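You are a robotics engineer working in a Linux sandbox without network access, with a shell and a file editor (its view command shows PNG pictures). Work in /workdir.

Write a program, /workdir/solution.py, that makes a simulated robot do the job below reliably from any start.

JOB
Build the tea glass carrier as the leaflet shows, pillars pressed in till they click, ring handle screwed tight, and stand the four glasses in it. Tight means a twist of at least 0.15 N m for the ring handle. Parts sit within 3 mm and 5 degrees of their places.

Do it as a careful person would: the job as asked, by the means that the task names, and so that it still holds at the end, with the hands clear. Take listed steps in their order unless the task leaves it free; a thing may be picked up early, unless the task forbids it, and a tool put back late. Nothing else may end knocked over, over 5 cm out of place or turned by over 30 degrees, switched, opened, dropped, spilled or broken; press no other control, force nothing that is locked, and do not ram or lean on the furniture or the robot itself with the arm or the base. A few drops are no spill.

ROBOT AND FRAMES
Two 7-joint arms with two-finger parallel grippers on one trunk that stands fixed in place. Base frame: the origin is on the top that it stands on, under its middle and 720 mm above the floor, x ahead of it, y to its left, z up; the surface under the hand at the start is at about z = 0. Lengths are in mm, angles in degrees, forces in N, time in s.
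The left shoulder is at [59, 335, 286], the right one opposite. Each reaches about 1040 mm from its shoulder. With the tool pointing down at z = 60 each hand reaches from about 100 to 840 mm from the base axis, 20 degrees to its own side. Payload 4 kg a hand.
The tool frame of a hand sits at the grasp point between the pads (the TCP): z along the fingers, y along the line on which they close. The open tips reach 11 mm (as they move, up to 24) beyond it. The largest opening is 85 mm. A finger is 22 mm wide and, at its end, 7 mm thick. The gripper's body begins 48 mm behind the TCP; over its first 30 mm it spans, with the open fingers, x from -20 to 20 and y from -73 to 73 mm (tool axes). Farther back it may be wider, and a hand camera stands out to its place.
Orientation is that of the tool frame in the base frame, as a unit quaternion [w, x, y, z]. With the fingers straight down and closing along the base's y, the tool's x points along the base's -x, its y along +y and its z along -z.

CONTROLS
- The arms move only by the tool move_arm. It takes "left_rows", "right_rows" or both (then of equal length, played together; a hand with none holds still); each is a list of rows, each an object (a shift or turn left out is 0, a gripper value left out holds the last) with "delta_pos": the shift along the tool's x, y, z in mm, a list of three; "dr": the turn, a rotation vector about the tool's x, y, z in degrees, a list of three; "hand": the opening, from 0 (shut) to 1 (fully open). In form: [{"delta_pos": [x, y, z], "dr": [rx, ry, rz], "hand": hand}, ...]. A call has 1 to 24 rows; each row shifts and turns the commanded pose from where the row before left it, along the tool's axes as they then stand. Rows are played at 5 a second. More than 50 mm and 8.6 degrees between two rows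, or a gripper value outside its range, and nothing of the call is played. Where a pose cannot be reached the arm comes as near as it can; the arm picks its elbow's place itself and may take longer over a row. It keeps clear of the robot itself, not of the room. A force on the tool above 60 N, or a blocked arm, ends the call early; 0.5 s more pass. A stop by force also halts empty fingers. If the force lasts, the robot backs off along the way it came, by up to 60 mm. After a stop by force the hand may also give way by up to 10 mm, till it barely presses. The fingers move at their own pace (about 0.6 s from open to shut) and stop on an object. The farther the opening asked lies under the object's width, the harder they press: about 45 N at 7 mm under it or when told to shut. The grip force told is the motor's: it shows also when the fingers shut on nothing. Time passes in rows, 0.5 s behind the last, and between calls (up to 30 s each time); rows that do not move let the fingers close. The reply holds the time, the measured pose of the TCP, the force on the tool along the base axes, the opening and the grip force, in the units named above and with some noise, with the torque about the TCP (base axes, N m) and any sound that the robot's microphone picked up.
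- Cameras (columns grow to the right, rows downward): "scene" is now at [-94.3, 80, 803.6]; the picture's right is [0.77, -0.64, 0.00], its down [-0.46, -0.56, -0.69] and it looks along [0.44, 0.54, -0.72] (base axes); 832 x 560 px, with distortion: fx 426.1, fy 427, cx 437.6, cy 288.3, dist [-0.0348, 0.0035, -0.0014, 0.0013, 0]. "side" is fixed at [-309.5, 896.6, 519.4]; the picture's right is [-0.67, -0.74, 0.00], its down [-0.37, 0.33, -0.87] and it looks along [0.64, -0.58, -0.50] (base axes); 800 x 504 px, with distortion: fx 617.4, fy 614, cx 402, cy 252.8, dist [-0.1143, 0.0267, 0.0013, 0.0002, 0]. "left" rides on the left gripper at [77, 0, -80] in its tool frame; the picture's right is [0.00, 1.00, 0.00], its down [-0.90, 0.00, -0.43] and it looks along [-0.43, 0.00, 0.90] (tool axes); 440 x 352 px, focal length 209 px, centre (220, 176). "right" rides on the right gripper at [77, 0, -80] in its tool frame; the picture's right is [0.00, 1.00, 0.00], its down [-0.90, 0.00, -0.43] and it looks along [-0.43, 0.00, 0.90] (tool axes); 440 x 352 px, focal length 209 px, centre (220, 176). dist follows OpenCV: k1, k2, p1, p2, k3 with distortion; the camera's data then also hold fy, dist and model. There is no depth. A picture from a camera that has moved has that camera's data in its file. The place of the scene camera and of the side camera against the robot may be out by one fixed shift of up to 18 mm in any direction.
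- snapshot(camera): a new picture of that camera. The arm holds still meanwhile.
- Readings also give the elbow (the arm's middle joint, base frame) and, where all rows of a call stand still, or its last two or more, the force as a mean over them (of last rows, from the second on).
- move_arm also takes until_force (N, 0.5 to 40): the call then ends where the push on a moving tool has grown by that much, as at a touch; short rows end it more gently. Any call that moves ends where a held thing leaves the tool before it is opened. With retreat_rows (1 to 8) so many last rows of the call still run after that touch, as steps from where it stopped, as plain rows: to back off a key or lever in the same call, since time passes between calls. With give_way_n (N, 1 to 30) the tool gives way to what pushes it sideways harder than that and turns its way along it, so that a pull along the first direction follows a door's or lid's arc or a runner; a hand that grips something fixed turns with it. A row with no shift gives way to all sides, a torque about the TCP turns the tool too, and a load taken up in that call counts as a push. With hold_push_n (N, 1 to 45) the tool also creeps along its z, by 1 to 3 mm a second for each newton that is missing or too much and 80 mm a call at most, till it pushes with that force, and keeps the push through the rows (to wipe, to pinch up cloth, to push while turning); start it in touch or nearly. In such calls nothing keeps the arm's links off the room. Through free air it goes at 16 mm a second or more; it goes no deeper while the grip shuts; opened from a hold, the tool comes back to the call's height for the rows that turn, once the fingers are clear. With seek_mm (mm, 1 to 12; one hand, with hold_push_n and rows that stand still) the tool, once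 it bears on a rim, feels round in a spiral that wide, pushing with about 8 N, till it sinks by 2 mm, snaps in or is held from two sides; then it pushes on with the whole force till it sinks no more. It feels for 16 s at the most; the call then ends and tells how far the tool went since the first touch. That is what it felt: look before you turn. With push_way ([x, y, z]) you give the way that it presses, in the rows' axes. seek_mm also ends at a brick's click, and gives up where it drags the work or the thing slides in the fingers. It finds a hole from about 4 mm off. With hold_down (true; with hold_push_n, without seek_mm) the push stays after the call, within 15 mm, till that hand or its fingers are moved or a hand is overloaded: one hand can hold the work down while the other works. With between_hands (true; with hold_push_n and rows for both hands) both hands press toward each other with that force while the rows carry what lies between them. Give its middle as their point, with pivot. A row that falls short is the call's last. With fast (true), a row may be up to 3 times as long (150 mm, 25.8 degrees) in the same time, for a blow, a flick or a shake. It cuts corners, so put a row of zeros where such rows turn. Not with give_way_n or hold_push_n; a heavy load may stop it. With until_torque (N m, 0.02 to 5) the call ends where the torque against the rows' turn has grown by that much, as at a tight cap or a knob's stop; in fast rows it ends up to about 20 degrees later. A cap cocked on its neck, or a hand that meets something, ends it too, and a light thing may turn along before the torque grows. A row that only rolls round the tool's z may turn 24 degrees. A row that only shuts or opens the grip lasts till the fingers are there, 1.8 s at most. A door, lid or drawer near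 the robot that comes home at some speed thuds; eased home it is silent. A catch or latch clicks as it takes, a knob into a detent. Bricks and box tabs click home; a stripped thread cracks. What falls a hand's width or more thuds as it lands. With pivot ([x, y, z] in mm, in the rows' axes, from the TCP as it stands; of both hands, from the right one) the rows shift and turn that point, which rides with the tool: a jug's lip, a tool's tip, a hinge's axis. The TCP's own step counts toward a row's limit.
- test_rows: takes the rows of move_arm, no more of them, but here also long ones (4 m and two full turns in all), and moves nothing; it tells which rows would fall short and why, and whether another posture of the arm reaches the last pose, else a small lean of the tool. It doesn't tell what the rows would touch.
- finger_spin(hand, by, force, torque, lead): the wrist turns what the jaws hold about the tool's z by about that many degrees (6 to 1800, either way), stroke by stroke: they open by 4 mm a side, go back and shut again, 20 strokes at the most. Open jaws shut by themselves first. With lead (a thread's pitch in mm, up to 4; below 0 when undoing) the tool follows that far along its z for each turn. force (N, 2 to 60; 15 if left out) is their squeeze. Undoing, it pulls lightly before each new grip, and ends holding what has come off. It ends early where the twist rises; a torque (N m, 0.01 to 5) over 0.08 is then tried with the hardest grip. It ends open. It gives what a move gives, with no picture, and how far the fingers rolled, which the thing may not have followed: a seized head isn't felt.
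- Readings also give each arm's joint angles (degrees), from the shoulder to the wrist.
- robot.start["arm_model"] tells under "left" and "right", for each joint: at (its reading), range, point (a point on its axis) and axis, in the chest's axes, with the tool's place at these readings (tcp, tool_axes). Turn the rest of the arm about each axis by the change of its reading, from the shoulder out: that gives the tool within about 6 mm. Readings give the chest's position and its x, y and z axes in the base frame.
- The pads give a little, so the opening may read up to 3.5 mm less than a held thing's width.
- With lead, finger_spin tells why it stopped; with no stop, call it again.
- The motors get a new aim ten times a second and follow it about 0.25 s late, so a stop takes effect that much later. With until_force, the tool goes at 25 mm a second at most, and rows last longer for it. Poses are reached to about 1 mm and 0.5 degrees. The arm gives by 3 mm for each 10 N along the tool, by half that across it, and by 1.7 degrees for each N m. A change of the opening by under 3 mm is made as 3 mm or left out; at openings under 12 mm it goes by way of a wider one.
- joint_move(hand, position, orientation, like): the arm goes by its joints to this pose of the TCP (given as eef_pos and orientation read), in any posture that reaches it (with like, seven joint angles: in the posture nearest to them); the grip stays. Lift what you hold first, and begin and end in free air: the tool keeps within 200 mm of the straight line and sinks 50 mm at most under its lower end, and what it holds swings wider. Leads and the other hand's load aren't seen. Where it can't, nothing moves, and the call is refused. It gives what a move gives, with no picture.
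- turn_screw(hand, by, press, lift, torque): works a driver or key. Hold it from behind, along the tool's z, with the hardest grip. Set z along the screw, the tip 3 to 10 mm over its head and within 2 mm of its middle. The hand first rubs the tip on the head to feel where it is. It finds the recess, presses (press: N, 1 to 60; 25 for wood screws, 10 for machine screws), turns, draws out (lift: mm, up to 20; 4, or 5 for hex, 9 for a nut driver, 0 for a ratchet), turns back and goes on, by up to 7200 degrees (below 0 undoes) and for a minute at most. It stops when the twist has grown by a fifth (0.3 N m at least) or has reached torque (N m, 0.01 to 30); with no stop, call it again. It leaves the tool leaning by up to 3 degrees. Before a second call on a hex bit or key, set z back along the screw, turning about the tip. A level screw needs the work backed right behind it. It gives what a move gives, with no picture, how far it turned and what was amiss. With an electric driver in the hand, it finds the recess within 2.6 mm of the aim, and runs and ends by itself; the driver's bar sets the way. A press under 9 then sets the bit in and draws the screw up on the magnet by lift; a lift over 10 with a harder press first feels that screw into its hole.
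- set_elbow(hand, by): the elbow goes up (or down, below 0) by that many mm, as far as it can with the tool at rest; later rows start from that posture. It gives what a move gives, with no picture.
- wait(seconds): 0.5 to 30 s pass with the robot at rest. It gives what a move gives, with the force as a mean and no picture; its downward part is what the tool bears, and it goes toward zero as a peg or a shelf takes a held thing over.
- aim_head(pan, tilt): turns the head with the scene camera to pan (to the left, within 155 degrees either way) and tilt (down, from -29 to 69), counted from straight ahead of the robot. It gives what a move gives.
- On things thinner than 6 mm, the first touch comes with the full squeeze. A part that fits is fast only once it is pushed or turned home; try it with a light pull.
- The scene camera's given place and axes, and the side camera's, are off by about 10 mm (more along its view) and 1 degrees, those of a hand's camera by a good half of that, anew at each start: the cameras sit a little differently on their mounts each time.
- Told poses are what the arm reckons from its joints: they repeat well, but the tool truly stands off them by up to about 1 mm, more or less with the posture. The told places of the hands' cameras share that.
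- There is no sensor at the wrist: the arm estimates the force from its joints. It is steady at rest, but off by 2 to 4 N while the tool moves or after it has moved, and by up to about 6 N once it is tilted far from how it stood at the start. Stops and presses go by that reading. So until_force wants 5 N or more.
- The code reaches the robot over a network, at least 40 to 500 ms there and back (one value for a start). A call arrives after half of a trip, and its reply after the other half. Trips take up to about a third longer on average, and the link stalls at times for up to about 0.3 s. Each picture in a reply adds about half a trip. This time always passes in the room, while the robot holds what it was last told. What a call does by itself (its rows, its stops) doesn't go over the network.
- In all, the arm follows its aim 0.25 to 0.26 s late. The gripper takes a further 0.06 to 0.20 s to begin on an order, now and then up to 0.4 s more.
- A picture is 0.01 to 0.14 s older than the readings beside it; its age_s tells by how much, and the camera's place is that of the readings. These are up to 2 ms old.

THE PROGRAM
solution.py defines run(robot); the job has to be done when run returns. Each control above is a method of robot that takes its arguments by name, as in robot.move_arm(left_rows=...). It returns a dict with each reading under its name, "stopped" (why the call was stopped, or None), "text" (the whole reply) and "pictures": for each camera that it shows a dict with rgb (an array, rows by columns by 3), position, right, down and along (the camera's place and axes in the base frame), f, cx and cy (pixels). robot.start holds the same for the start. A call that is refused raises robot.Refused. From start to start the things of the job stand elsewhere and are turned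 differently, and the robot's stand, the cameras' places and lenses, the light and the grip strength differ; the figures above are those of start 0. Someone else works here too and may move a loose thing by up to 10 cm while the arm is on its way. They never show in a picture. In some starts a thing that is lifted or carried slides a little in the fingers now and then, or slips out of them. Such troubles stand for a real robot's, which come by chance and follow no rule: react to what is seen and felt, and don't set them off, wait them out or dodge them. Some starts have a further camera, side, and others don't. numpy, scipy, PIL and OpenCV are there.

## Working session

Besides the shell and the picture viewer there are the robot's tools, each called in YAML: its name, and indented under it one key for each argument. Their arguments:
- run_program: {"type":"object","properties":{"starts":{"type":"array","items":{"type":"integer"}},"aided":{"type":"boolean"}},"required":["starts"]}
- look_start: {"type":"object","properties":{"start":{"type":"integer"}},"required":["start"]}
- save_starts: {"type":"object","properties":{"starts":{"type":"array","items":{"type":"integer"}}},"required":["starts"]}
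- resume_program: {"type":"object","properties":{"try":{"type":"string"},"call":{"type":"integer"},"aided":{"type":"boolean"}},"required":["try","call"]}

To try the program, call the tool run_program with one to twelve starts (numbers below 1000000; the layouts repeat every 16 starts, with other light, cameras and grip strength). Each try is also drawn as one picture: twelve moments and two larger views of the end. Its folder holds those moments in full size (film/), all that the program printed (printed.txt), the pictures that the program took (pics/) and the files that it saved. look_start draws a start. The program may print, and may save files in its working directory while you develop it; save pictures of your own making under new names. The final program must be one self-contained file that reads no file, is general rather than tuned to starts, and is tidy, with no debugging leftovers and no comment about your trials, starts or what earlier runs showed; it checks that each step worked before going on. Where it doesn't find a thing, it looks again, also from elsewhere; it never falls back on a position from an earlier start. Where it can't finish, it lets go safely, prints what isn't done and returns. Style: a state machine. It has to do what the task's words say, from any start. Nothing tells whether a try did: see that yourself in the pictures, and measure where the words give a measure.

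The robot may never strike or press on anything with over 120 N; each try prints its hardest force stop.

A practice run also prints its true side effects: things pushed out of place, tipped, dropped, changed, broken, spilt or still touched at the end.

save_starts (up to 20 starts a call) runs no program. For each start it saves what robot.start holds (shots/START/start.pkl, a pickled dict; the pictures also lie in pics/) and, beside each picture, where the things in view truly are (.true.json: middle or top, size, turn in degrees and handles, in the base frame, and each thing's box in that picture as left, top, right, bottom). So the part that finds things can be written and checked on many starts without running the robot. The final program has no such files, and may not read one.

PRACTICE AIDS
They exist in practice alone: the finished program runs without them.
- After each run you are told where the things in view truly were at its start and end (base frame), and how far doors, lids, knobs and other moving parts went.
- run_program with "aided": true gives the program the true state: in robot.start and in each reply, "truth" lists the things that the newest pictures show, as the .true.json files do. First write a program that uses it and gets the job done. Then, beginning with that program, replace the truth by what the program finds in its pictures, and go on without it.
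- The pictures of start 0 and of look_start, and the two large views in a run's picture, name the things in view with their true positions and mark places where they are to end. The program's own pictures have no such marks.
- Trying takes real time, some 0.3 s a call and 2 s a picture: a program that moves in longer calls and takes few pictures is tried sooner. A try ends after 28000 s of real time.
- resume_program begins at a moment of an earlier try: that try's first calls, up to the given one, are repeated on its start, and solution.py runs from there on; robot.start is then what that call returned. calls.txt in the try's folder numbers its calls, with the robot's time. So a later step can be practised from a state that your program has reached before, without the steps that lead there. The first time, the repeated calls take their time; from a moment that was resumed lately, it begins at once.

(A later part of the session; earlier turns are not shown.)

```bash
cd /workdir; mkdir -p v; cat > summ.py <<'E'
import json,glob,pickle,sys
for s in range(16):
    d=pickle.load(open(f'shots/{s}/start.pkl','rb'))
    print('==',s,list(d['pictures']),d['left_eef_pos'],d['left_orientation'],d['right_eef_pos'],d['right_orientation'],d['head pan, tilt'], d['chest position'])
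    seen={}
    for f in glob.glob(f'shots/{s}/pics/*.true.json'):
        for t in json.load(open(f))['things']:
            seen[(t['name'],tuple(t['centre']))]=t
    for k in sorted(seen):
        t=seen[k]; print('   ',t['name'],t['centre'],t['size'],t['yaw'],t['tilt'],t['foot_top_z'])
E
python3 summ.py
```

```text
== 0 ['scene', 'right', 'left', 'side'] [349.8, 520.0, 344.3] [0.0, 0.001, 1.0, 0.0] [374.1, 39.3, 324.3] [0.0, 0.0, 1.0, 0.0] [50.6, 46.0] [0.0, 0.1, 285.9]
    brass pillar [217.0, 252.0, 41.0] [14.0, 14.0, 57.0] -90.0 0 [12.0, 69.0]
    brass pillar [217.0, 307.0, 41.0] [14.0, 14.0, 57.0] -90.0 0 [12.0, 69.0]
    brass pillar [272.0, 252.0, 41.0] [14.0, 14.0, 57.0] -90.0 0 [12.0, 69.0]
    brass pillar [272.0, 307.0, 41.0] [14.0, 14.0, 57.0] -90.0 0 [12.0, 69.0]
    milk jug [480.0, 0.0, 50.0] [115.0, 75.0, 100.0] 60.0 0 [0.0, 100.0]
    red sleeve [504.0, 252.0, 34.0] [22.0, 21.0, 50.0] 98.0 0 [9.0, 59.0]
    ring handle [397.0, 287.0, 18.0] [46.0, 26.0, 60.0] -47.0 103 [-1.0, 38.0]
    saucer [275.0, 95.0, 9.0] [135.0, 133.0, 18.0] -90.0 0 [0.0, 18.0]
    sugar bowl lid [550.0, 125.0, 76.0] [78.0, 78.0, 36.0] -90.0 0 [58.0, 94.0]
    tea glass [107.0, 595.0, 23.0] [54.0, 54.0, 85.0] 92.0 85 [-13.0, 60.0]
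    tea glass [309.0, 605.0, 52.0] [54.0, 54.0, 85.0] 90.0 0 [9.0, 94.0]
    tea glass [384.0, 580.0, 52.0] [54.0, 54.0, 85.0] -90.0 0 [9.0, 94.0]
    tea glass [551.0, 562.0, 44.0] [54.0, 54.0, 85.0] -165.0 42 [-9.0, 97.0]
    teal hole plate [249.0, 425.0, 22.0] [150.0, 150.0, 6.0] -90.0 0 [19.0, 25.0]
    teaspoon [380.0, 90.0, 7.0] [140.0, 29.0, 14.0] 93.0 0 [0.0, 14.0]
    teaspoon [420.0, 90.0, 7.0] [140.0, 29.0, 14.0] 86.0 0 [0.0, 14.0]
== 1 ['scene', 'right', 'left', 'side'] [429.0, 618.3, 294.3] [0.0, 0.0, 1.0, 0.0] [373.5, 44.4, 252.0] [0.0, 0.0, 1.0, 0.0] [20.5, 50.2] [0.1, 0.1, 285.9]
    brass pillar [217.0, 52.0, 41.0] [14.0, 14.0, 57.0] -90.0 0 [12.0, 69.0]
    brass pillar [217.0, 107.0, 41.0] [14.0, 14.0, 57.0] -90.0 0 [12.0, 69.0]
    brass pillar [272.0, 52.0, 41.0] [14.0, 14.0, 57.0] -90.0 0 [12.0, 69.0]
    brass pillar [272.0, 107.0, 41.0] [14.0, 14.0, 57.0] -90.0 0 [12.0, 69.0]
    mug [314.0, 582.0, 124.0] [98.0, 68.0, 80.0] -114.0 180 [84.0, 164.0]
    mug [383.0, 575.0, 124.0] [98.0, 68.0, 80.0] -128.0 180 [84.0, 164.0]
    red sleeve [538.0, 137.0, 25.0] [22.0, 21.0, 50.0] -114.0 0 [0.0, 50.0]
    ring handle [514.0, 49.0, 13.0] [46.0, 26.0, 60.0] -149.0 91 [-1.0, 26.0]
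    serving tray [450.0, 650.0, 100.0] [277.0, 478.0, 40.0] -90.0 0 [80.0, 120.0]
    tea cup [472.0, 581.0, 116.0] [95.0, 70.0, 64.0] -97.0 180 [84.0, 148.0]
    tea cup [547.0, 574.0, 116.0] [95.0, 70.0, 64.0] -92.0 180 [84.0, 148.0]
    tea glass [185.0, 398.0, 52.0] [54.0, 54.0, 85.0] -70.0 0 [9.0, 94.0]
    tea glass [299.0, 380.0, 52.0] [54.0, 54.0, 85.0] -90.0 0 [9.0, 94.0]
    tea glass [384.0, 380.0, 52.0] [54.0, 54.0, 85.0] -90.0 0 [9.0, 94.0]
    tea glass [469.0, 380.0, 52.0] [54.0, 54.0, 85.0] -90.0 0 [9.0, 94.0]
    teal hole plate [249.0, 225.0, 22.0] [150.0, 150.0, 6.0] -90.0 0 [19.0, 25.0]
== 2 ['scene', 'right', 'left', 'side'] [368.7, 539.7, 326.7] [0.0, 0.001, 1.0, 0.0] [376.0, 2.7, 268.0] [0.0, 0.0, 1.0, 0.0] [17.8, 59.4] [0.2, 0.1, 285.9]
    brass pillar [217.0, 52.0, 41.0] [14.0, 14.0, 57.0] -90.0 0 [12.0, 69.0]
    brass pillar [217.0, 107.0, 41.0] [14.0, 14.0, 57.0] -90.0 0 [12.0, 69.0]
    brass pillar [272.0, 52.0, 41.0] [14.0, 14.0, 57.0] -90.0 0 [12.0, 69.0]
    brass pillar [272.0, 107.0, 41.0] [14.0, 14.0, 57.0] -90.0 0 [12.0, 69.0]
    mug [314.0, 582.0, 124.0] [98.0, 68.0, 80.0] -114.0 180 [84.0, 164.0]
    mug [383.0, 575.0, 124.0] [98.0, 68.0, 80.0] -128.0 180 [84.0, 164.0]
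    red sleeve [493.0, 107.0, 34.0] [22.0, 21.0, 50.0] 129.0 0 [9.0, 59.0]
    ring handle [384.0, 33.0, 18.0] [46.0, 26.0, 60.0] -167.0 103 [-1.0, 38.0]
    serving tray [450.0, 650.0, 100.0] [277.0, 478.0, 40.0] -90.0 0 [80.0, 120.0]
    tea cup [473.0, 581.0, 116.0] [95.0, 70.0, 64.0] -97.0 180 [84.0, 148.0]
    tea cup [547.0, 573.0, 116.0] [95.0, 70.0, 64.0] -92.0 180 [84.0, 148.0]
    tea glass [203.0, 349.0, 52.0] [54.0, 54.0, 85.0] -14.0 0 [9.0, 94.0]
    tea glass [299.0, 380.0, 52.0] [54.0, 54.0, 85.0] -90.0 0 [9.0, 94.0]
    tea glass [384.0, 380.0, 52.0] [54.0, 54.0, 85.0] -90.0 0 [9.0, 94.0]
    tea glass [460.0, 354.0, 52.0] [54.0, 54.0, 85.0] -84.0 0 [9.0, 94.0]
    teal hole plate [249.0, 225.0, 22.0] [150.0, 150.0, 6.0] -90.0 0 [19.0, 25.0]
== 3 ['scene', 'right', 'left', 'side'] [511.9, 487.6, 262.0] [0.0, 0.001, 1.0, 0.0] [375.9, 13.8, 286.2] [0.0, 0.0, 1.0, 0.0] [13.2, 57.7] [0.0, -0.1, 285.8]
    brass pillar [217.0, 2.0, 41.0] [14.0, 14.0, 57.0] -90.0 0 [12.0, 69.0]
    brass pillar [217.0, 57.0, 41.0] [14.0, 14.0, 57.0] -90.0 0 [12.0, 69.0]
    brass pillar [272.0, 2.0, 41.0] [14.0, 14.0, 57.0] -90.0 0 [12.0, 69.0]
    brass pillar [272.0, 57.0, 41.0] [14.0, 14.0, 57.0] -90.0 0 [12.0, 69.0]
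    mug [383.0, 525.0, 124.0] [98.0, 68.0, 80.0] -128.0 180 [84.0, 164.0]
    peanut packet [550.0, 660.0, 128.0] [84.0, 148.0, 28.0] -91.0 4 [108.0, 148.0]
    red sleeve [537.0, 20.0, 11.0] [22.0, 21.0, 50.0] -89.0 90 [-3.0, 24.0]
    ring handle [411.0, 0.0, 18.0] [46.0, 26.0, 60.0] 146.0 103 [-1.0, 38.0]
    serving tray [450.0, 600.0, 100.0] [277.0, 478.0, 40.0] -90.0 0 [80.0, 120.0]
    tea cup [473.0, 531.0, 116.0] [95.0, 70.0, 64.0] -97.0 180 [84.0, 148.0]
    tea cup [547.0, 523.0, 116.0] [95.0, 70.0, 64.0] -92.0 180 [84.0, 148.0]
    tea glass [206.0, 338.0, 52.0] [54.0, 54.0, 85.0] -95.0 0 [9.0, 94.0]
    tea glass [299.0, 330.0, 52.0] [54.0, 54.0, 85.0] -90.0 0 [9.0, 94.0]
    tea glass [429.0, 292.0, 52.0] [54.0, 54.0, 85.0] -175.0 0 [9.0, 94.0]
    tea glass [546.0, 319.0, 43.0] [54.0, 54.0, 85.0] 79.0 44 [-9.0, 96.0]
    teal hole plate [249.0, 175.0, 22.0] [150.0, 150.0, 6.0] -90.0 0 [19.0, 25.0]
== 4 ['scene', 'right', 'left', 'side'] [422.4, 601.1, 259.3] [0.0, 0.001, 1.0, 0.0] [371.5, 60.2, 291.1] [0.0, 0.001, 1.0, 0.001] [44.1, 60.7] [0.1, -0.0, 285.8]
    brass pillar [217.0, 52.0, 41.0] [14.0, 14.0, 57.0] -90.0 0 [12.0, 69.0]
    brass pillar [217.0, 107.0, 41.0] [14.0, 14.0, 57.0] -90.0 0 [12.0, 69.0]
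    brass pillar [272.0, 52.0, 41.0] [14.0, 14.0, 57.0] -90.0 0 [12.0, 69.0]
    brass pillar [272.0, 107.0, 41.0] [14.0, 14.0, 57.0] -90.0 0 [12.0, 69.0]
    mug [314.0, 582.0, 124.0] [98.0, 68.0, 80.0] -114.0 180 [84.0, 164.0]
    mug [383.0, 575.0, 124.0] [98.0, 68.0, 80.0] -128.0 180 [84.0, 164.0]
    red sleeve [373.0, 64.0, 34.0] [22.0, 21.0, 50.0] -109.0 0 [9.0, 59.0]
    ring handle [490.0, 56.0, 18.0] [46.0, 26.0, 60.0] -35.0 103 [-1.0, 38.0]
    serving tray [450.0, 650.0, 100.0] [277.0, 478.0, 40.0] -90.0 0 [80.0, 120.0]
    tea cup [473.0, 581.0, 116.0] [95.0, 70.0, 64.0] -97.0 180 [84.0, 148.0]
    tea cup [547.0, 573.0, 116.0] [95.0, 70.0, 64.0] -92.0 180 [84.0, 148.0]
    tea glass [193.0, 396.0, 52.0] [54.0, 54.0, 85.0] 175.0 0 [9.0, 94.0]
    tea glass [299.0, 380.0, 52.0] [54.0, 54.0, 85.0] -90.0 0 [9.0, 94.0]
    tea glass [401.0, 363.0, 52.0] [54.0, 54.0, 85.0] 48.0 0 [9.0, 94.0]
    tea glass [549.0, 370.0, 43.0] [54.0, 54.0, 85.0] -139.0 44 [-13.0, 100.0]
    teal hole plate [249.0, 225.0, 22.0] [150.0, 150.0, 6.0] -90.0 0 [19.0, 25.0]
== 5 ['scene', 'right', 'left', 'side'] [438.7, 586.2, 272.8] [0.0, 0.0, 1.0, 0.0] [375.4, 19.4, 339.7] [0.0, -0.001, 1.0, 0.0] [21.0, 51.1] [0.1, -0.0, 285.8]
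    brass pillar [217.0, 52.0, 41.0] [14.0, 14.0, 57.0] -90.0 0 [12.0, 69.0]
    brass pillar [217.0, 107.0, 41.0] [14.0, 14.0, 57.0] -90.0 0 [12.0, 69.0]
    brass pillar [272.0, 52.0, 41.0] [14.0, 14.0, 57.0] -90.0 0 [12.0, 69.0]
    brass pillar [272.0, 107.0, 41.0] [14.0, 14.0, 57.0] -90.0 0 [12.0, 69.0]
    mug [314.0, 582.0, 124.0] [98.0, 68.0, 80.0] -114.0 180 [84.0, 164.0]
    mug [383.0, 575.0, 124.0] [98.0, 68.0, 80.0] -128.0 180 [84.0, 164.0]
    red sleeve [487.0, 12.0, 34.0] [22.0, 21.0, 50.0] 78.0 0 [9.0, 59.0]
    ring handle [366.0, 70.0, 18.0] [46.0, 26.0, 60.0] -46.0 103 [-1.0, 38.0]
    serving tray [450.0, 650.0, 100.0] [277.0, 478.0, 40.0] -90.0 0 [80.0, 120.0]
    tea cup [473.0, 581.0, 116.0] [95.0, 70.0, 64.0] -97.0 180 [84.0, 148.0]
    tea cup [547.0, 573.0, 116.0] [95.0, 70.0, 64.0] -92.0 180 [84.0, 148.0]
    tea glass [198.0, 396.0, 52.0] [54.0, 54.0, 85.0] 85.0 0 [9.0, 94.0]
    tea glass [306.0, 350.0, 52.0] [54.0, 54.0, 85.0] -122.0 0 [9.0, 94.0]
    tea glass [384.0, 380.0, 52.0] [54.0, 54.0, 85.0] -90.0 0 [9.0, 94.0]
    tea glass [494.0, 387.0, 52.0] [54.0, 54.0, 85.0] 28.0 0 [9.0, 94.0]
    teal hole plate [249.0, 225.0, 22.0] [150.0, 150.0, 6.0] -90.0 0 [19.0, 25.0]
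== 6 ['scene', 'right', 'left', 'side'] [413.6, 437.5, 348.1] [0.0, 0.0, 1.0, 0.0] [375.9, 3.8, 269.3] [0.0, 0.0, 1.0, 0.0] [21.8, 57.7] [-0.0, -0.0, 286.0]
    brass pillar [217.0, 102.0, 41.0] [14.0, 14.0, 57.0] -90.0 0 [12.0, 69.0]
    brass pillar [217.0, 157.0, 41.0] [14.0, 14.0, 57.0] -90.0 0 [12.0, 69.0]
    brass pillar [272.0, 102.0, 41.0] [14.0, 14.0, 57.0] -90.0 0 [12.0, 69.0]
    brass pillar [272.0, 157.0, 41.0] [14.0, 14.0, 57.0] -90.0 0 [12.0, 69.0]
    mug [383.0, 625.0, 124.0] [98.0, 68.0, 80.0] -128.0 180 [84.0, 164.0]
    red sleeve [534.0, 137.0, 25.0] [22.0, 21.0, 50.0] -40.0 0 [0.0, 50.0]
    ring handle [395.0, 81.0, 18.0] [46.0, 26.0, 60.0] -28.0 103 [-1.0, 38.0]
    saucer [275.0, -55.0, 9.0] [135.0, 133.0, 18.0] -90.0 0 [0.0, 18.0]
    sugar bowl lid [550.0, -25.0, 76.0] [78.0, 78.0, 36.0] -90.0 0 [58.0, 94.0]
    tea glass [206.0, 453.0, 52.0] [54.0, 54.0, 85.0] 76.0 0 [9.0, 94.0]
    tea glass [299.0, 430.0, 52.0] [54.0, 54.0, 85.0] -90.0 0 [9.0, 94.0]
    tea glass [384.0, 430.0, 52.0] [54.0, 54.0, 85.0] -90.0 0 [9.0, 94.0]
    tea glass [458.0, 424.0, 52.0] [54.0, 54.0, 85.0] -108.0 0 [9.0, 94.0]
    teal hole plate [249.0, 275.0, 22.0] [150.0, 150.0, 6.0] -90.0 0 [19.0, 25.0]
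    teaspoon [380.0, -60.0, 7.0] [140.0, 29.0, 14.0] 93.0 0 [0.0, 14.0]
    teaspoon [420.0, -60.0, 7.0] [140.0, 29.0, 14.0] 86.0 0 [0.0, 14.0]
== 7 ['scene', 'right', 'left', 'side'] [435.9, 450.6, 337.3] [0.001, 0.001, 1.0, 0.0] [371.4, 57.9, 277.4] [0.0, 0.0, 1.0, 0.0] [35.5, 59.2] [-0.0, 0.1, 286.0]
    brass pillar [217.0, 52.0, 41.0] [14.0, 14.0, 57.0] -90.0 0 [12.0, 69.0]
    brass pillar [217.0, 107.0, 41.0] [14.0, 14.0, 57.0] -90.0 0 [12.0, 69.0]
    brass pillar [272.0, 52.0, 41.0] [14.0, 14.0, 57.0] -90.0 0 [12.0, 69.0]
    brass pillar [272.0, 107.0, 41.0] [14.0, 14.0, 57.0] -90.0 0 [12.0, 69.0]
    mug [314.0, 582.0, 124.0] [98.0, 68.0, 80.0] -114.0 180 [84.0, 164.0]
    mug [383.0, 575.0, 124.0] [98.0, 68.0, 80.0] -128.0 180 [84.0, 164.0]
    red sleeve [506.0, 19.0, 34.0] [22.0, 21.0, 50.0] -61.0 0 [9.0, 59.0]
    ring handle [393.0, 16.0, 16.0] [46.0, 26.0, 60.0] 25.0 111 [-11.0, 42.0]
    sugar bowl lid [550.0, -75.0, 76.0] [78.0, 78.0, 36.0] -90.0 0 [58.0, 94.0]
    tea cup [473.0, 581.0, 116.0] [95.0, 70.0, 64.0] -97.0 180 [84.0, 148.0]
    tea cup [547.0, 573.0, 116.0] [95.0, 70.0, 64.0] -92.0 180 [84.0, 148.0]
    tea glass [190.0, 387.0, 52.0] [54.0, 54.0, 85.0] 59.0 0 [9.0, 94.0]
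    tea glass [273.0, 371.0, 52.0] [54.0, 54.0, 85.0] 107.0 0 [9.0, 94.0]
    tea glass [384.0, 380.0, 52.0] [54.0, 54.0, 85.0] -90.0 0 [9.0, 94.0]
    tea glass [469.0, 380.0, 52.0] [54.0, 54.0, 85.0] -90.0 0 [9.0, 94.0]
    teal hole plate [249.0, 225.0, 22.0] [150.0, 150.0, 6.0] -90.0 0 [19.0, 25.0]
== 8 ['scene', 'right', 'left', 'side'] [419.1, 494.2, 328.1] [0.001, 0.001, 1.0, 0.001] [369.7, 69.4, 362.0] [0.0, 0.0, 1.0, 0.001] [19.1, 58.2] [-0.1, 0.1, 285.7]
    brass pillar [217.0, 52.0, 41.0] [14.0, 14.0, 57.0] -90.0 0 [12.0, 69.0]
    brass pillar [217.0, 107.0, 41.0] [14.0, 14.0, 57.0] -90.0 0 [12.0, 69.0]
    brass pillar [272.0, 52.0, 41.0] [14.0, 14.0, 57.0] -90.0 0 [12.0, 69.0]
    brass pillar [272.0, 107.0, 41.0] [14.0, 14.0, 57.0] -90.0 0 [12.0, 69.0]
    mug [314.0, 582.0, 124.0] [98.0, 68.0, 80.0] -114.0 180 [84.0, 164.0]
    mug [383.0, 575.0, 124.0] [98.0, 68.0, 80.0] -128.0 180 [84.0, 164.0]
    red sleeve [472.0, 67.0, 34.0] [22.0, 21.0, 50.0] -93.0 0 [9.0, 59.0]
    ring handle [421.0, 104.0, 18.0] [46.0, 26.0, 60.0] 96.0 103 [-1.0, 38.0]
    serving tray [450.0, 650.0, 100.0] [277.0, 478.0, 40.0] -90.0 0 [80.0, 120.0]
    tea cup [473.0, 581.0, 116.0] [95.0, 70.0, 64.0] -97.0 180 [84.0, 148.0]
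    tea cup [547.0, 573.0, 116.0] [95.0, 70.0, 64.0] -92.0 180 [84.0, 148.0]
    tea glass [210.0, 406.0, 52.0] [54.0, 54.0, 85.0] -8.0 0 [9.0, 94.0]
    tea glass [291.0, 364.0, 52.0] [54.0, 54.0, 85.0] -104.0 0 [9.0, 94.0]
    tea glass [382.0, 395.0, 52.0] [54.0, 54.0, 85.0] -141.0 0 [9.0, 94.0]
    tea glass [499.0, 361.0, 52.0] [54.0, 54.0, 85.0] -157.0 0 [9.0, 94.0]
    teal hole plate [249.0, 225.0, 22.0] [150.0, 150.0, 6.0] -90.0 0 [19.0, 25.0]
== 9 ['scene', 'right', 'left', 'side'] [485.3, 517.9, 269.8] [0.0, 0.0, 1.0, 0.0] [373.5, 43.2, 333.6] [0.0, 0.0, 1.0, 0.0] [24.7, 57.6] [0.2, 0.1, 285.8]
    brass pillar [217.0, 52.0, 41.0] [14.0, 14.0, 57.0] -90.0 0 [12.0, 69.0]
    brass pillar [217.0, 107.0, 41.0] [14.0, 14.0, 57.0] -90.0 0 [12.0, 69.0]
    brass pillar [272.0, 52.0, 41.0] [14.0, 14.0, 57.0] -90.0 0 [12.0, 69.0]
    brass pillar [272.0, 107.0, 41.0] [14.0, 14.0, 57.0] -90.0 0 [12.0, 69.0]
    mug [314.0, 582.0, 124.0] [98.0, 68.0, 80.0] -114.0 180 [84.0, 164.0]
    mug [383.0, 575.0, 124.0] [98.0, 68.0, 80.0] -128.0 180 [84.0, 164.0]
    red sleeve [458.0, 107.0, 34.0] [22.0, 21.0, 50.0] -41.0 0 [9.0, 59.0]
    ring handle [511.0, 7.0, 10.0] [46.0, 26.0, 60.0] -45.0 99 [-13.0, 33.0]
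    serving tray [450.0, 650.0, 100.0] [277.0, 478.0, 40.0] -90.0 0 [80.0, 120.0]
    tea cup [473.0, 581.0, 116.0] [95.0, 70.0, 64.0] -97.0 180 [84.0, 148.0]
    tea cup [547.0, 573.0, 116.0] [95.0, 70.0, 64.0] -92.0 180 [84.0, 148.0]
    tea glass [189.0, 365.0, 52.0] [54.0, 54.0, 85.0] -70.0 0 [9.0, 94.0]
    tea glass [290.0, 358.0, 52.0] [54.0, 54.0, 85.0] -179.0 0 [9.0, 94.0]
    tea glass [384.0, 380.0, 52.0] [54.0, 54.0, 85.0] -90.0 0 [9.0, 94.0]
    tea glass [508.0, 390.0, 52.0] [54.0, 54.0, 85.0] -79.0 0 [9.0, 94.0]
    teal hole plate [249.0, 225.0, 22.0] [150.0, 150.0, 6.0] -90.0 0 [19.0, 25.0]
== 10 ['scene', 'right', 'left', 'side'] [452.1, 521.9, 296.4] [0.0, -0.001, 1.0, 0.0] [374.5, 42.5, 313.4] [0.001, 0.0, 1.0, 0.001] [34.5, 58.1] [0.1, -0.1, 285.8]
    brass pillar [217.0, 52.0, 41.0] [14.0, 14.0, 57.0] -90.0 0 [12.0, 69.0]
    brass pillar [217.0, 107.0, 41.0] [14.0, 14.0, 57.0] -90.0 0 [12.0, 69.0]
    brass pillar [272.0, 52.0, 41.0] [14.0, 14.0, 57.0] -90.0 0 [12.0, 69.0]
    brass pillar [272.0, 107.0, 41.0] [14.0, 14.0, 57.0] -90.0 0 [12.0, 69.0]
    mug [314.0, 582.0, 124.0] [98.0, 68.0, 80.0] -114.0 180 [84.0, 164.0]
    mug [383.0, 575.0, 124.0] [98.0, 68.0, 80.0] -128.0 180 [84.0, 164.0]
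    red sleeve [500.0, 86.0, 34.0] [22.0, 21.0, 50.0] -162.0 0 [9.0, 59.0]
    ring handle [401.0, 61.0, 18.0] [46.0, 26.0, 60.0] 77.0 103 [-1.0, 38.0]
    serving tray [450.0, 650.0, 100.0] [277.0, 478.0, 40.0] -90.0 0 [80.0, 120.0]
    tea cup [473.0, 581.0, 116.0] [95.0, 70.0, 64.0] -97.0 180 [84.0, 148.0]
    tea cup [547.0, 573.0, 116.0] [95.0, 70.0, 64.0] -92.0 180 [84.0, 148.0]
    tea glass [125.0, 426.0, 23.0] [54.0, 54.0, 85.0] 79.0 85 [-17.0, 64.0]
    tea glass [299.0, 380.0, 52.0] [54.0, 54.0, 85.0] -90.0 0 [9.0, 94.0]
    tea glass [403.0, 367.0, 52.0] [54.0, 54.0, 85.0] -70.0 0 [9.0, 94.0]
    tea glass [480.0, 350.0, 52.0] [54.0, 54.0, 85.0] 83.0 0 [9.0, 94.0]
    teal hole plate [249.0, 225.0, 22.0] [150.0, 150.0, 6.0] -90.0 0 [19.0, 25.0]
== 11 ['scene', 'right', 'left', 'side'] [430.6, 448.1, 259.0] [0.0, 0.002, 1.0, 0.0] [369.2, 71.3, 361.7] [0.0, 0.0, 1.0, 0.0] [16.5, 59.4] [0.0, 0.0, 285.8]
    brass pillar [167.0, 2.0, 41.0] [14.0, 14.0, 57.0] -90.0 0 [12.0, 69.0]
    brass pillar [167.0, 57.0, 41.0] [14.0, 14.0, 57.0] -90.0 0 [12.0, 69.0]
    brass pillar [222.0, 2.0, 41.0] [14.0, 14.0, 57.0] -90.0 0 [12.0, 69.0]
    brass pillar [222.0, 57.0, 41.0] [14.0, 14.0, 57.0] -90.0 0 [12.0, 69.0]
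    mug [264.0, 532.0, 124.0] [98.0, 68.0, 80.0] -114.0 180 [84.0, 164.0]
    mug [333.0, 525.0, 124.0] [98.0, 68.0, 80.0] -128.0 180 [84.0, 164.0]
    red sleeve [371.0, 57.0, 34.0] [22.0, 21.0, 50.0] -5.0 0 [9.0, 59.0]
    ring handle [454.0, -10.0, 18.0] [46.0, 26.0, 60.0] 34.0 105 [-11.0, 47.0]
    serving tray [400.0, 600.0, 100.0] [277.0, 478.0, 40.0] -90.0 0 [80.0, 120.0]
    tea cup [423.0, 531.0, 116.0] [95.0, 70.0, 64.0] -97.0 180 [84.0, 148.0]
    tea cup [497.0, 523.0, 116.0] [95.0, 70.0, 64.0] -92.0 180 [84.0, 148.0]
    tea glass [164.0, 330.0, 52.0] [54.0, 54.0, 85.0] -90.0 0 [9.0, 94.0]
    tea glass [249.0, 330.0, 52.0] [54.0, 54.0, 85.0] -90.0 0 [9.0, 94.0]
    tea glass [341.0, 356.0, 52.0] [54.0, 54.0, 85.0] 85.0 0 [9.0, 94.0]
    tea glass [500.0, 345.0, 43.0] [54.0, 54.0, 85.0] -17.0 44 [-10.0, 97.0]
    teal hole plate [199.0, 175.0, 22.0] [150.0, 150.0, 6.0] -90.0 0 [19.0, 25.0]
== 12 ['scene', 'right', 'left', 'side'] [400.4, 544.4, 326.2] [0.0, 0.0, 1.0, 0.0] [451.3, 87.2, 293.1] [0.0, 0.0, 1.0, 0.0] [27.6, 57.8] [0.0, -0.1, 285.7]
    brass pillar [217.0, 52.0, 41.0] [14.0, 14.0, 57.0] -90.0 0 [12.0, 69.0]
    brass pillar [217.0, 107.0, 41.0] [14.0, 14.0, 57.0] -90.0 0 [12.0, 69.0]
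    brass pillar [272.0, 52.0, 41.0] [14.0, 14.0, 57.0] -90.0 0 [12.0, 69.0]
    brass pillar [272.0, 107.0, 41.0] [14.0, 14.0, 57.0] -90.0 0 [12.0, 69.0]
    mug [314.0, 582.0, 124.0] [98.0, 68.0, 80.0] -114.0 180 [84.0, 164.0]
    mug [383.0, 575.0, 124.0] [98.0, 68.0, 80.0] -128.0 180 [84.0, 164.0]
    red sleeve [494.0, 94.0, 34.0] [22.0, 21.0, 50.0] -4.0 0 [9.0, 59.0]
    ring handle [397.0, 91.0, 18.0] [46.0, 26.0, 60.0] 149.0 103 [-1.0, 38.0]
    serving tray [450.0, 650.0, 100.0] [277.0, 478.0, 40.0] -90.0 0 [80.0, 120.0]
    tea cup [473.0, 581.0, 116.0] [95.0, 70.0, 64.0] -97.0 180 [84.0, 148.0]
    tea cup [547.0, 573.0, 116.0] [95.0, 70.0, 64.0] -92.0 180 [84.0, 148.0]
    tea glass [211.0, 393.0, 52.0] [54.0, 54.0, 85.0] 101.0 0 [9.0, 94.0]
    tea glass [312.0, 362.0, 52.0] [54.0, 54.0, 85.0] -84.0 0 [9.0, 94.0]
    tea glass [396.0, 403.0, 52.0] [54.0, 54.0, 85.0] 17.0 0 [9.0, 94.0]
    tea glass [497.0, 344.0, 52.0] [54.0, 54.0, 85.0] -170.0 0 [9.0, 94.0]
    teal hole plate [249.0, 225.0, 22.0] [150.0, 150.0, 6.0] -90.0 0 [19.0, 25.0]
== 13 ['scene', 'right', 'left', 'side'] [408.1, 479.6, 353.1] [0.0, 0.0, 1.0, 0.0] [376.6, 3.6, 299.9] [0.0, 0.0, 1.0, 0.001] [15.3, 61.1] [0.0, 0.1, 285.8]
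    brass pillar [167.0, 2.0, 41.0] [14.0, 14.0, 57.0] -90.0 0 [12.0, 69.0]
    brass pillar [167.0, 57.0, 41.0] [14.0, 14.0, 57.0] -90.0 0 [12.0, 69.0]
    brass pillar [222.0, 2.0, 41.0] [14.0, 14.0, 57.0] -90.0 0 [12.0, 69.0]
    brass pillar [222.0, 57.0, 41.0] [14.0, 14.0, 57.0] -90.0 0 [12.0, 69.0]
    mug [264.0, 532.0, 124.0] [98.0, 68.0, 80.0] -114.0 180 [84.0, 164.0]
    mug [333.0, 525.0, 124.0] [98.0, 68.0, 80.0] -128.0 180 [84.0, 164.0]
    red sleeve [456.0, -23.0, 34.0] [22.0, 21.0, 50.0] -153.0 0 [9.0, 59.0]
    ring handle [400.0, -20.0, 18.0] [46.0, 26.0, 60.0] -85.0 103 [-1.0, 38.0]
    serving tray [400.0, 600.0, 100.0] [277.0, 478.0, 40.0] -90.0 0 [80.0, 120.0]
    tea cup [423.0, 531.0, 116.0] [95.0, 70.0, 64.0] -97.0 180 [84.0, 148.0]
    tea cup [497.0, 523.0, 116.0] [95.0, 70.0, 64.0] -92.0 180 [84.0, 148.0]
    tea glass [164.0, 330.0, 52.0] [54.0, 54.0, 85.0] -90.0 0 [9.0, 94.0]
    tea glass [249.0, 330.0, 52.0] [54.0, 54.0, 85.0] -90.0 0 [9.0, 94.0]
    tea glass [334.0, 302.0, 52.0] [54.0, 54.0, 85.0] -172.0 0 [9.0, 94.0]
    tea glass [433.0, 322.0, 52.0] [54.0, 54.0, 85.0] 47.0 0 [9.0, 94.0]
    teal hole plate [199.0, 175.0, 22.0] [150.0, 150.0, 6.0] -90.0 0 [19.0, 25.0]
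== 14 ['scene', 'right', 'left', 'side'] [341.2, 464.8, 358.1] [0.0, 0.0, 1.0, 0.0] [376.2, 6.7, 349.0] [0.0, 0.0, 1.0, 0.0] [39.6, 63.0] [0.1, -0.0, 285.7]
    brass pillar [217.0, 52.0, 41.0] [14.0, 14.0, 57.0] -90.0 0 [12.0, 69.0]
    brass pillar [217.0, 107.0, 41.0] [14.0, 14.0, 57.0] -90.0 0 [12.0, 69.0]
    brass pillar [272.0, 52.0, 41.0] [14.0, 14.0, 57.0] -90.0 0 [12.0, 69.0]
    brass pillar [272.0, 107.0, 41.0] [14.0, 14.0, 57.0] -90.0 0 [12.0, 69.0]
    mug [314.0, 582.0, 124.0] [98.0, 68.0, 80.0] -114.0 180 [84.0, 164.0]
    mug [383.0, 575.0, 124.0] [98.0, 68.0, 80.0] -128.0 180 [84.0, 164.0]
    red sleeve [481.0, 23.0, 34.0] [22.0, 21.0, 50.0] 160.0 0 [9.0, 59.0]
    ring handle [526.0, 59.0, 13.0] [46.0, 26.0, 60.0] -76.0 91 [-1.0, 26.0]
    sugar bowl lid [550.0, -75.0, 76.0] [78.0, 78.0, 36.0] -90.0 0 [58.0, 94.0]
    tea cup [473.0, 581.0, 116.0] [95.0, 70.0, 64.0] -97.0 180 [84.0, 148.0]
    tea cup [547.0, 573.0, 116.0] [95.0, 70.0, 64.0] -92.0 180 [84.0, 148.0]
    tea glass [208.0, 344.0, 52.0] [54.0, 54.0, 85.0] 3.0 0 [9.0, 94.0]
    tea glass [299.0, 380.0, 52.0] [54.0, 54.0, 85.0] -90.0 0 [9.0, 94.0]
    tea glass [392.0, 359.0, 52.0] [54.0, 54.0, 85.0] -61.0 0 [9.0, 94.0]
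    tea glass [548.0, 378.0, 43.0] [54.0, 54.0, 85.0] -100.0 46 [-10.0, 95.0]
    teal hole plate [249.0, 225.0, 22.0] [150.0, 150.0, 6.0] -90.0 0 [19.0, 25.0]
== 15 ['scene', 'right', 'left', 'side'] [408.7, 563.4, 361.7] [0.0, 0.0, 1.0, 0.0] [499.1, -335.9, 244.4] [0.0, 0.001, 1.0, -0.001] [23.7, 64.5] [0.1, -0.1, 285.7]
    brass pillar [217.0, 52.0, 41.0] [14.0, 14.0, 57.0] -90.0 0 [12.0, 69.0]
    brass pillar [217.0, 107.0, 41.0] [14.0, 14.0, 57.0] -90.0 0 [12.0, 69.0]
    brass pillar [272.0, 52.0, 41.0] [14.0, 14.0, 57.0] -90.0 0 [12.0, 69.0]
    brass pillar [272.0, 107.0, 41.0] [14.0, 14.0, 57.0] -90.0 0 [12.0, 69.0]
    milk jug [480.0, -200.0, 50.0] [115.0, 75.0, 100.0] 60.0 0 [0.0, 100.0]
    mug [314.0, 582.0, 124.0] [98.0, 68.0, 80.0] -114.0 180 [84.0, 164.0]
    mug [383.0, 575.0, 124.0] [98.0, 68.0, 80.0] -128.0 180 [84.0, 164.0]
    red sleeve [499.0, 113.0, 34.0] [22.0, 21.0, 50.0] 28.0 0 [9.0, 59.0]
    ring handle [484.0, 20.0, 13.0] [46.0, 26.0, 60.0] -171.0 91 [-1.0, 26.0]
    tea bag [460.0, -325.0, 4.0] [46.0, 54.0, 7.0] -70.0 0 [0.0, 7.0]
    tea glass [130.0, 406.0, 23.0] [54.0, 54.0, 85.0] 108.0 85 [-12.0, 58.0]
    tea glass [299.0, 380.0, 52.0] [54.0, 54.0, 85.0] -90.0 0 [9.0, 94.0]
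    tea glass [420.0, 386.0, 52.0] [54.0, 54.0, 85.0] -36.0 0 [9.0, 94.0]
    tea glass [506.0, 340.0, 52.0] [54.0, 54.0, 85.0] 0.0 0 [9.0, 94.0]
    teal hole plate [249.0, 225.0, 22.0] [150.0, 150.0, 6.0] -90.0 0 [19.0, 25.0]
    teapot lid [651.0, -213.0, 110.0] [73.0, 73.0, 34.0] 70.0 0 [93.0, 127.0]
```

```bash
cd /workdir; python3 -c "
import pickle,numpy as np,cv2
from PIL import Image
for g in range(4):
    ims=[]
    for s in range(g*4,g*4+4):
        d=pickle.load(open(f'shots/{s}/start.pkl','rb'))
        im=d['pictures']['scene']['rgb'].copy()
        im=cv2.resize(im,(832,560))
        cv2.putText(im,str(s),(10,30),0,1,(255,255,0),2)
        ims.append(im)
    Image.fromarray(np.vstack([np.hstack(ims[:2]),np.hstack(ims[2:])])).save(f'v/sc{g}.png')
"
```

```text
(no output)
```

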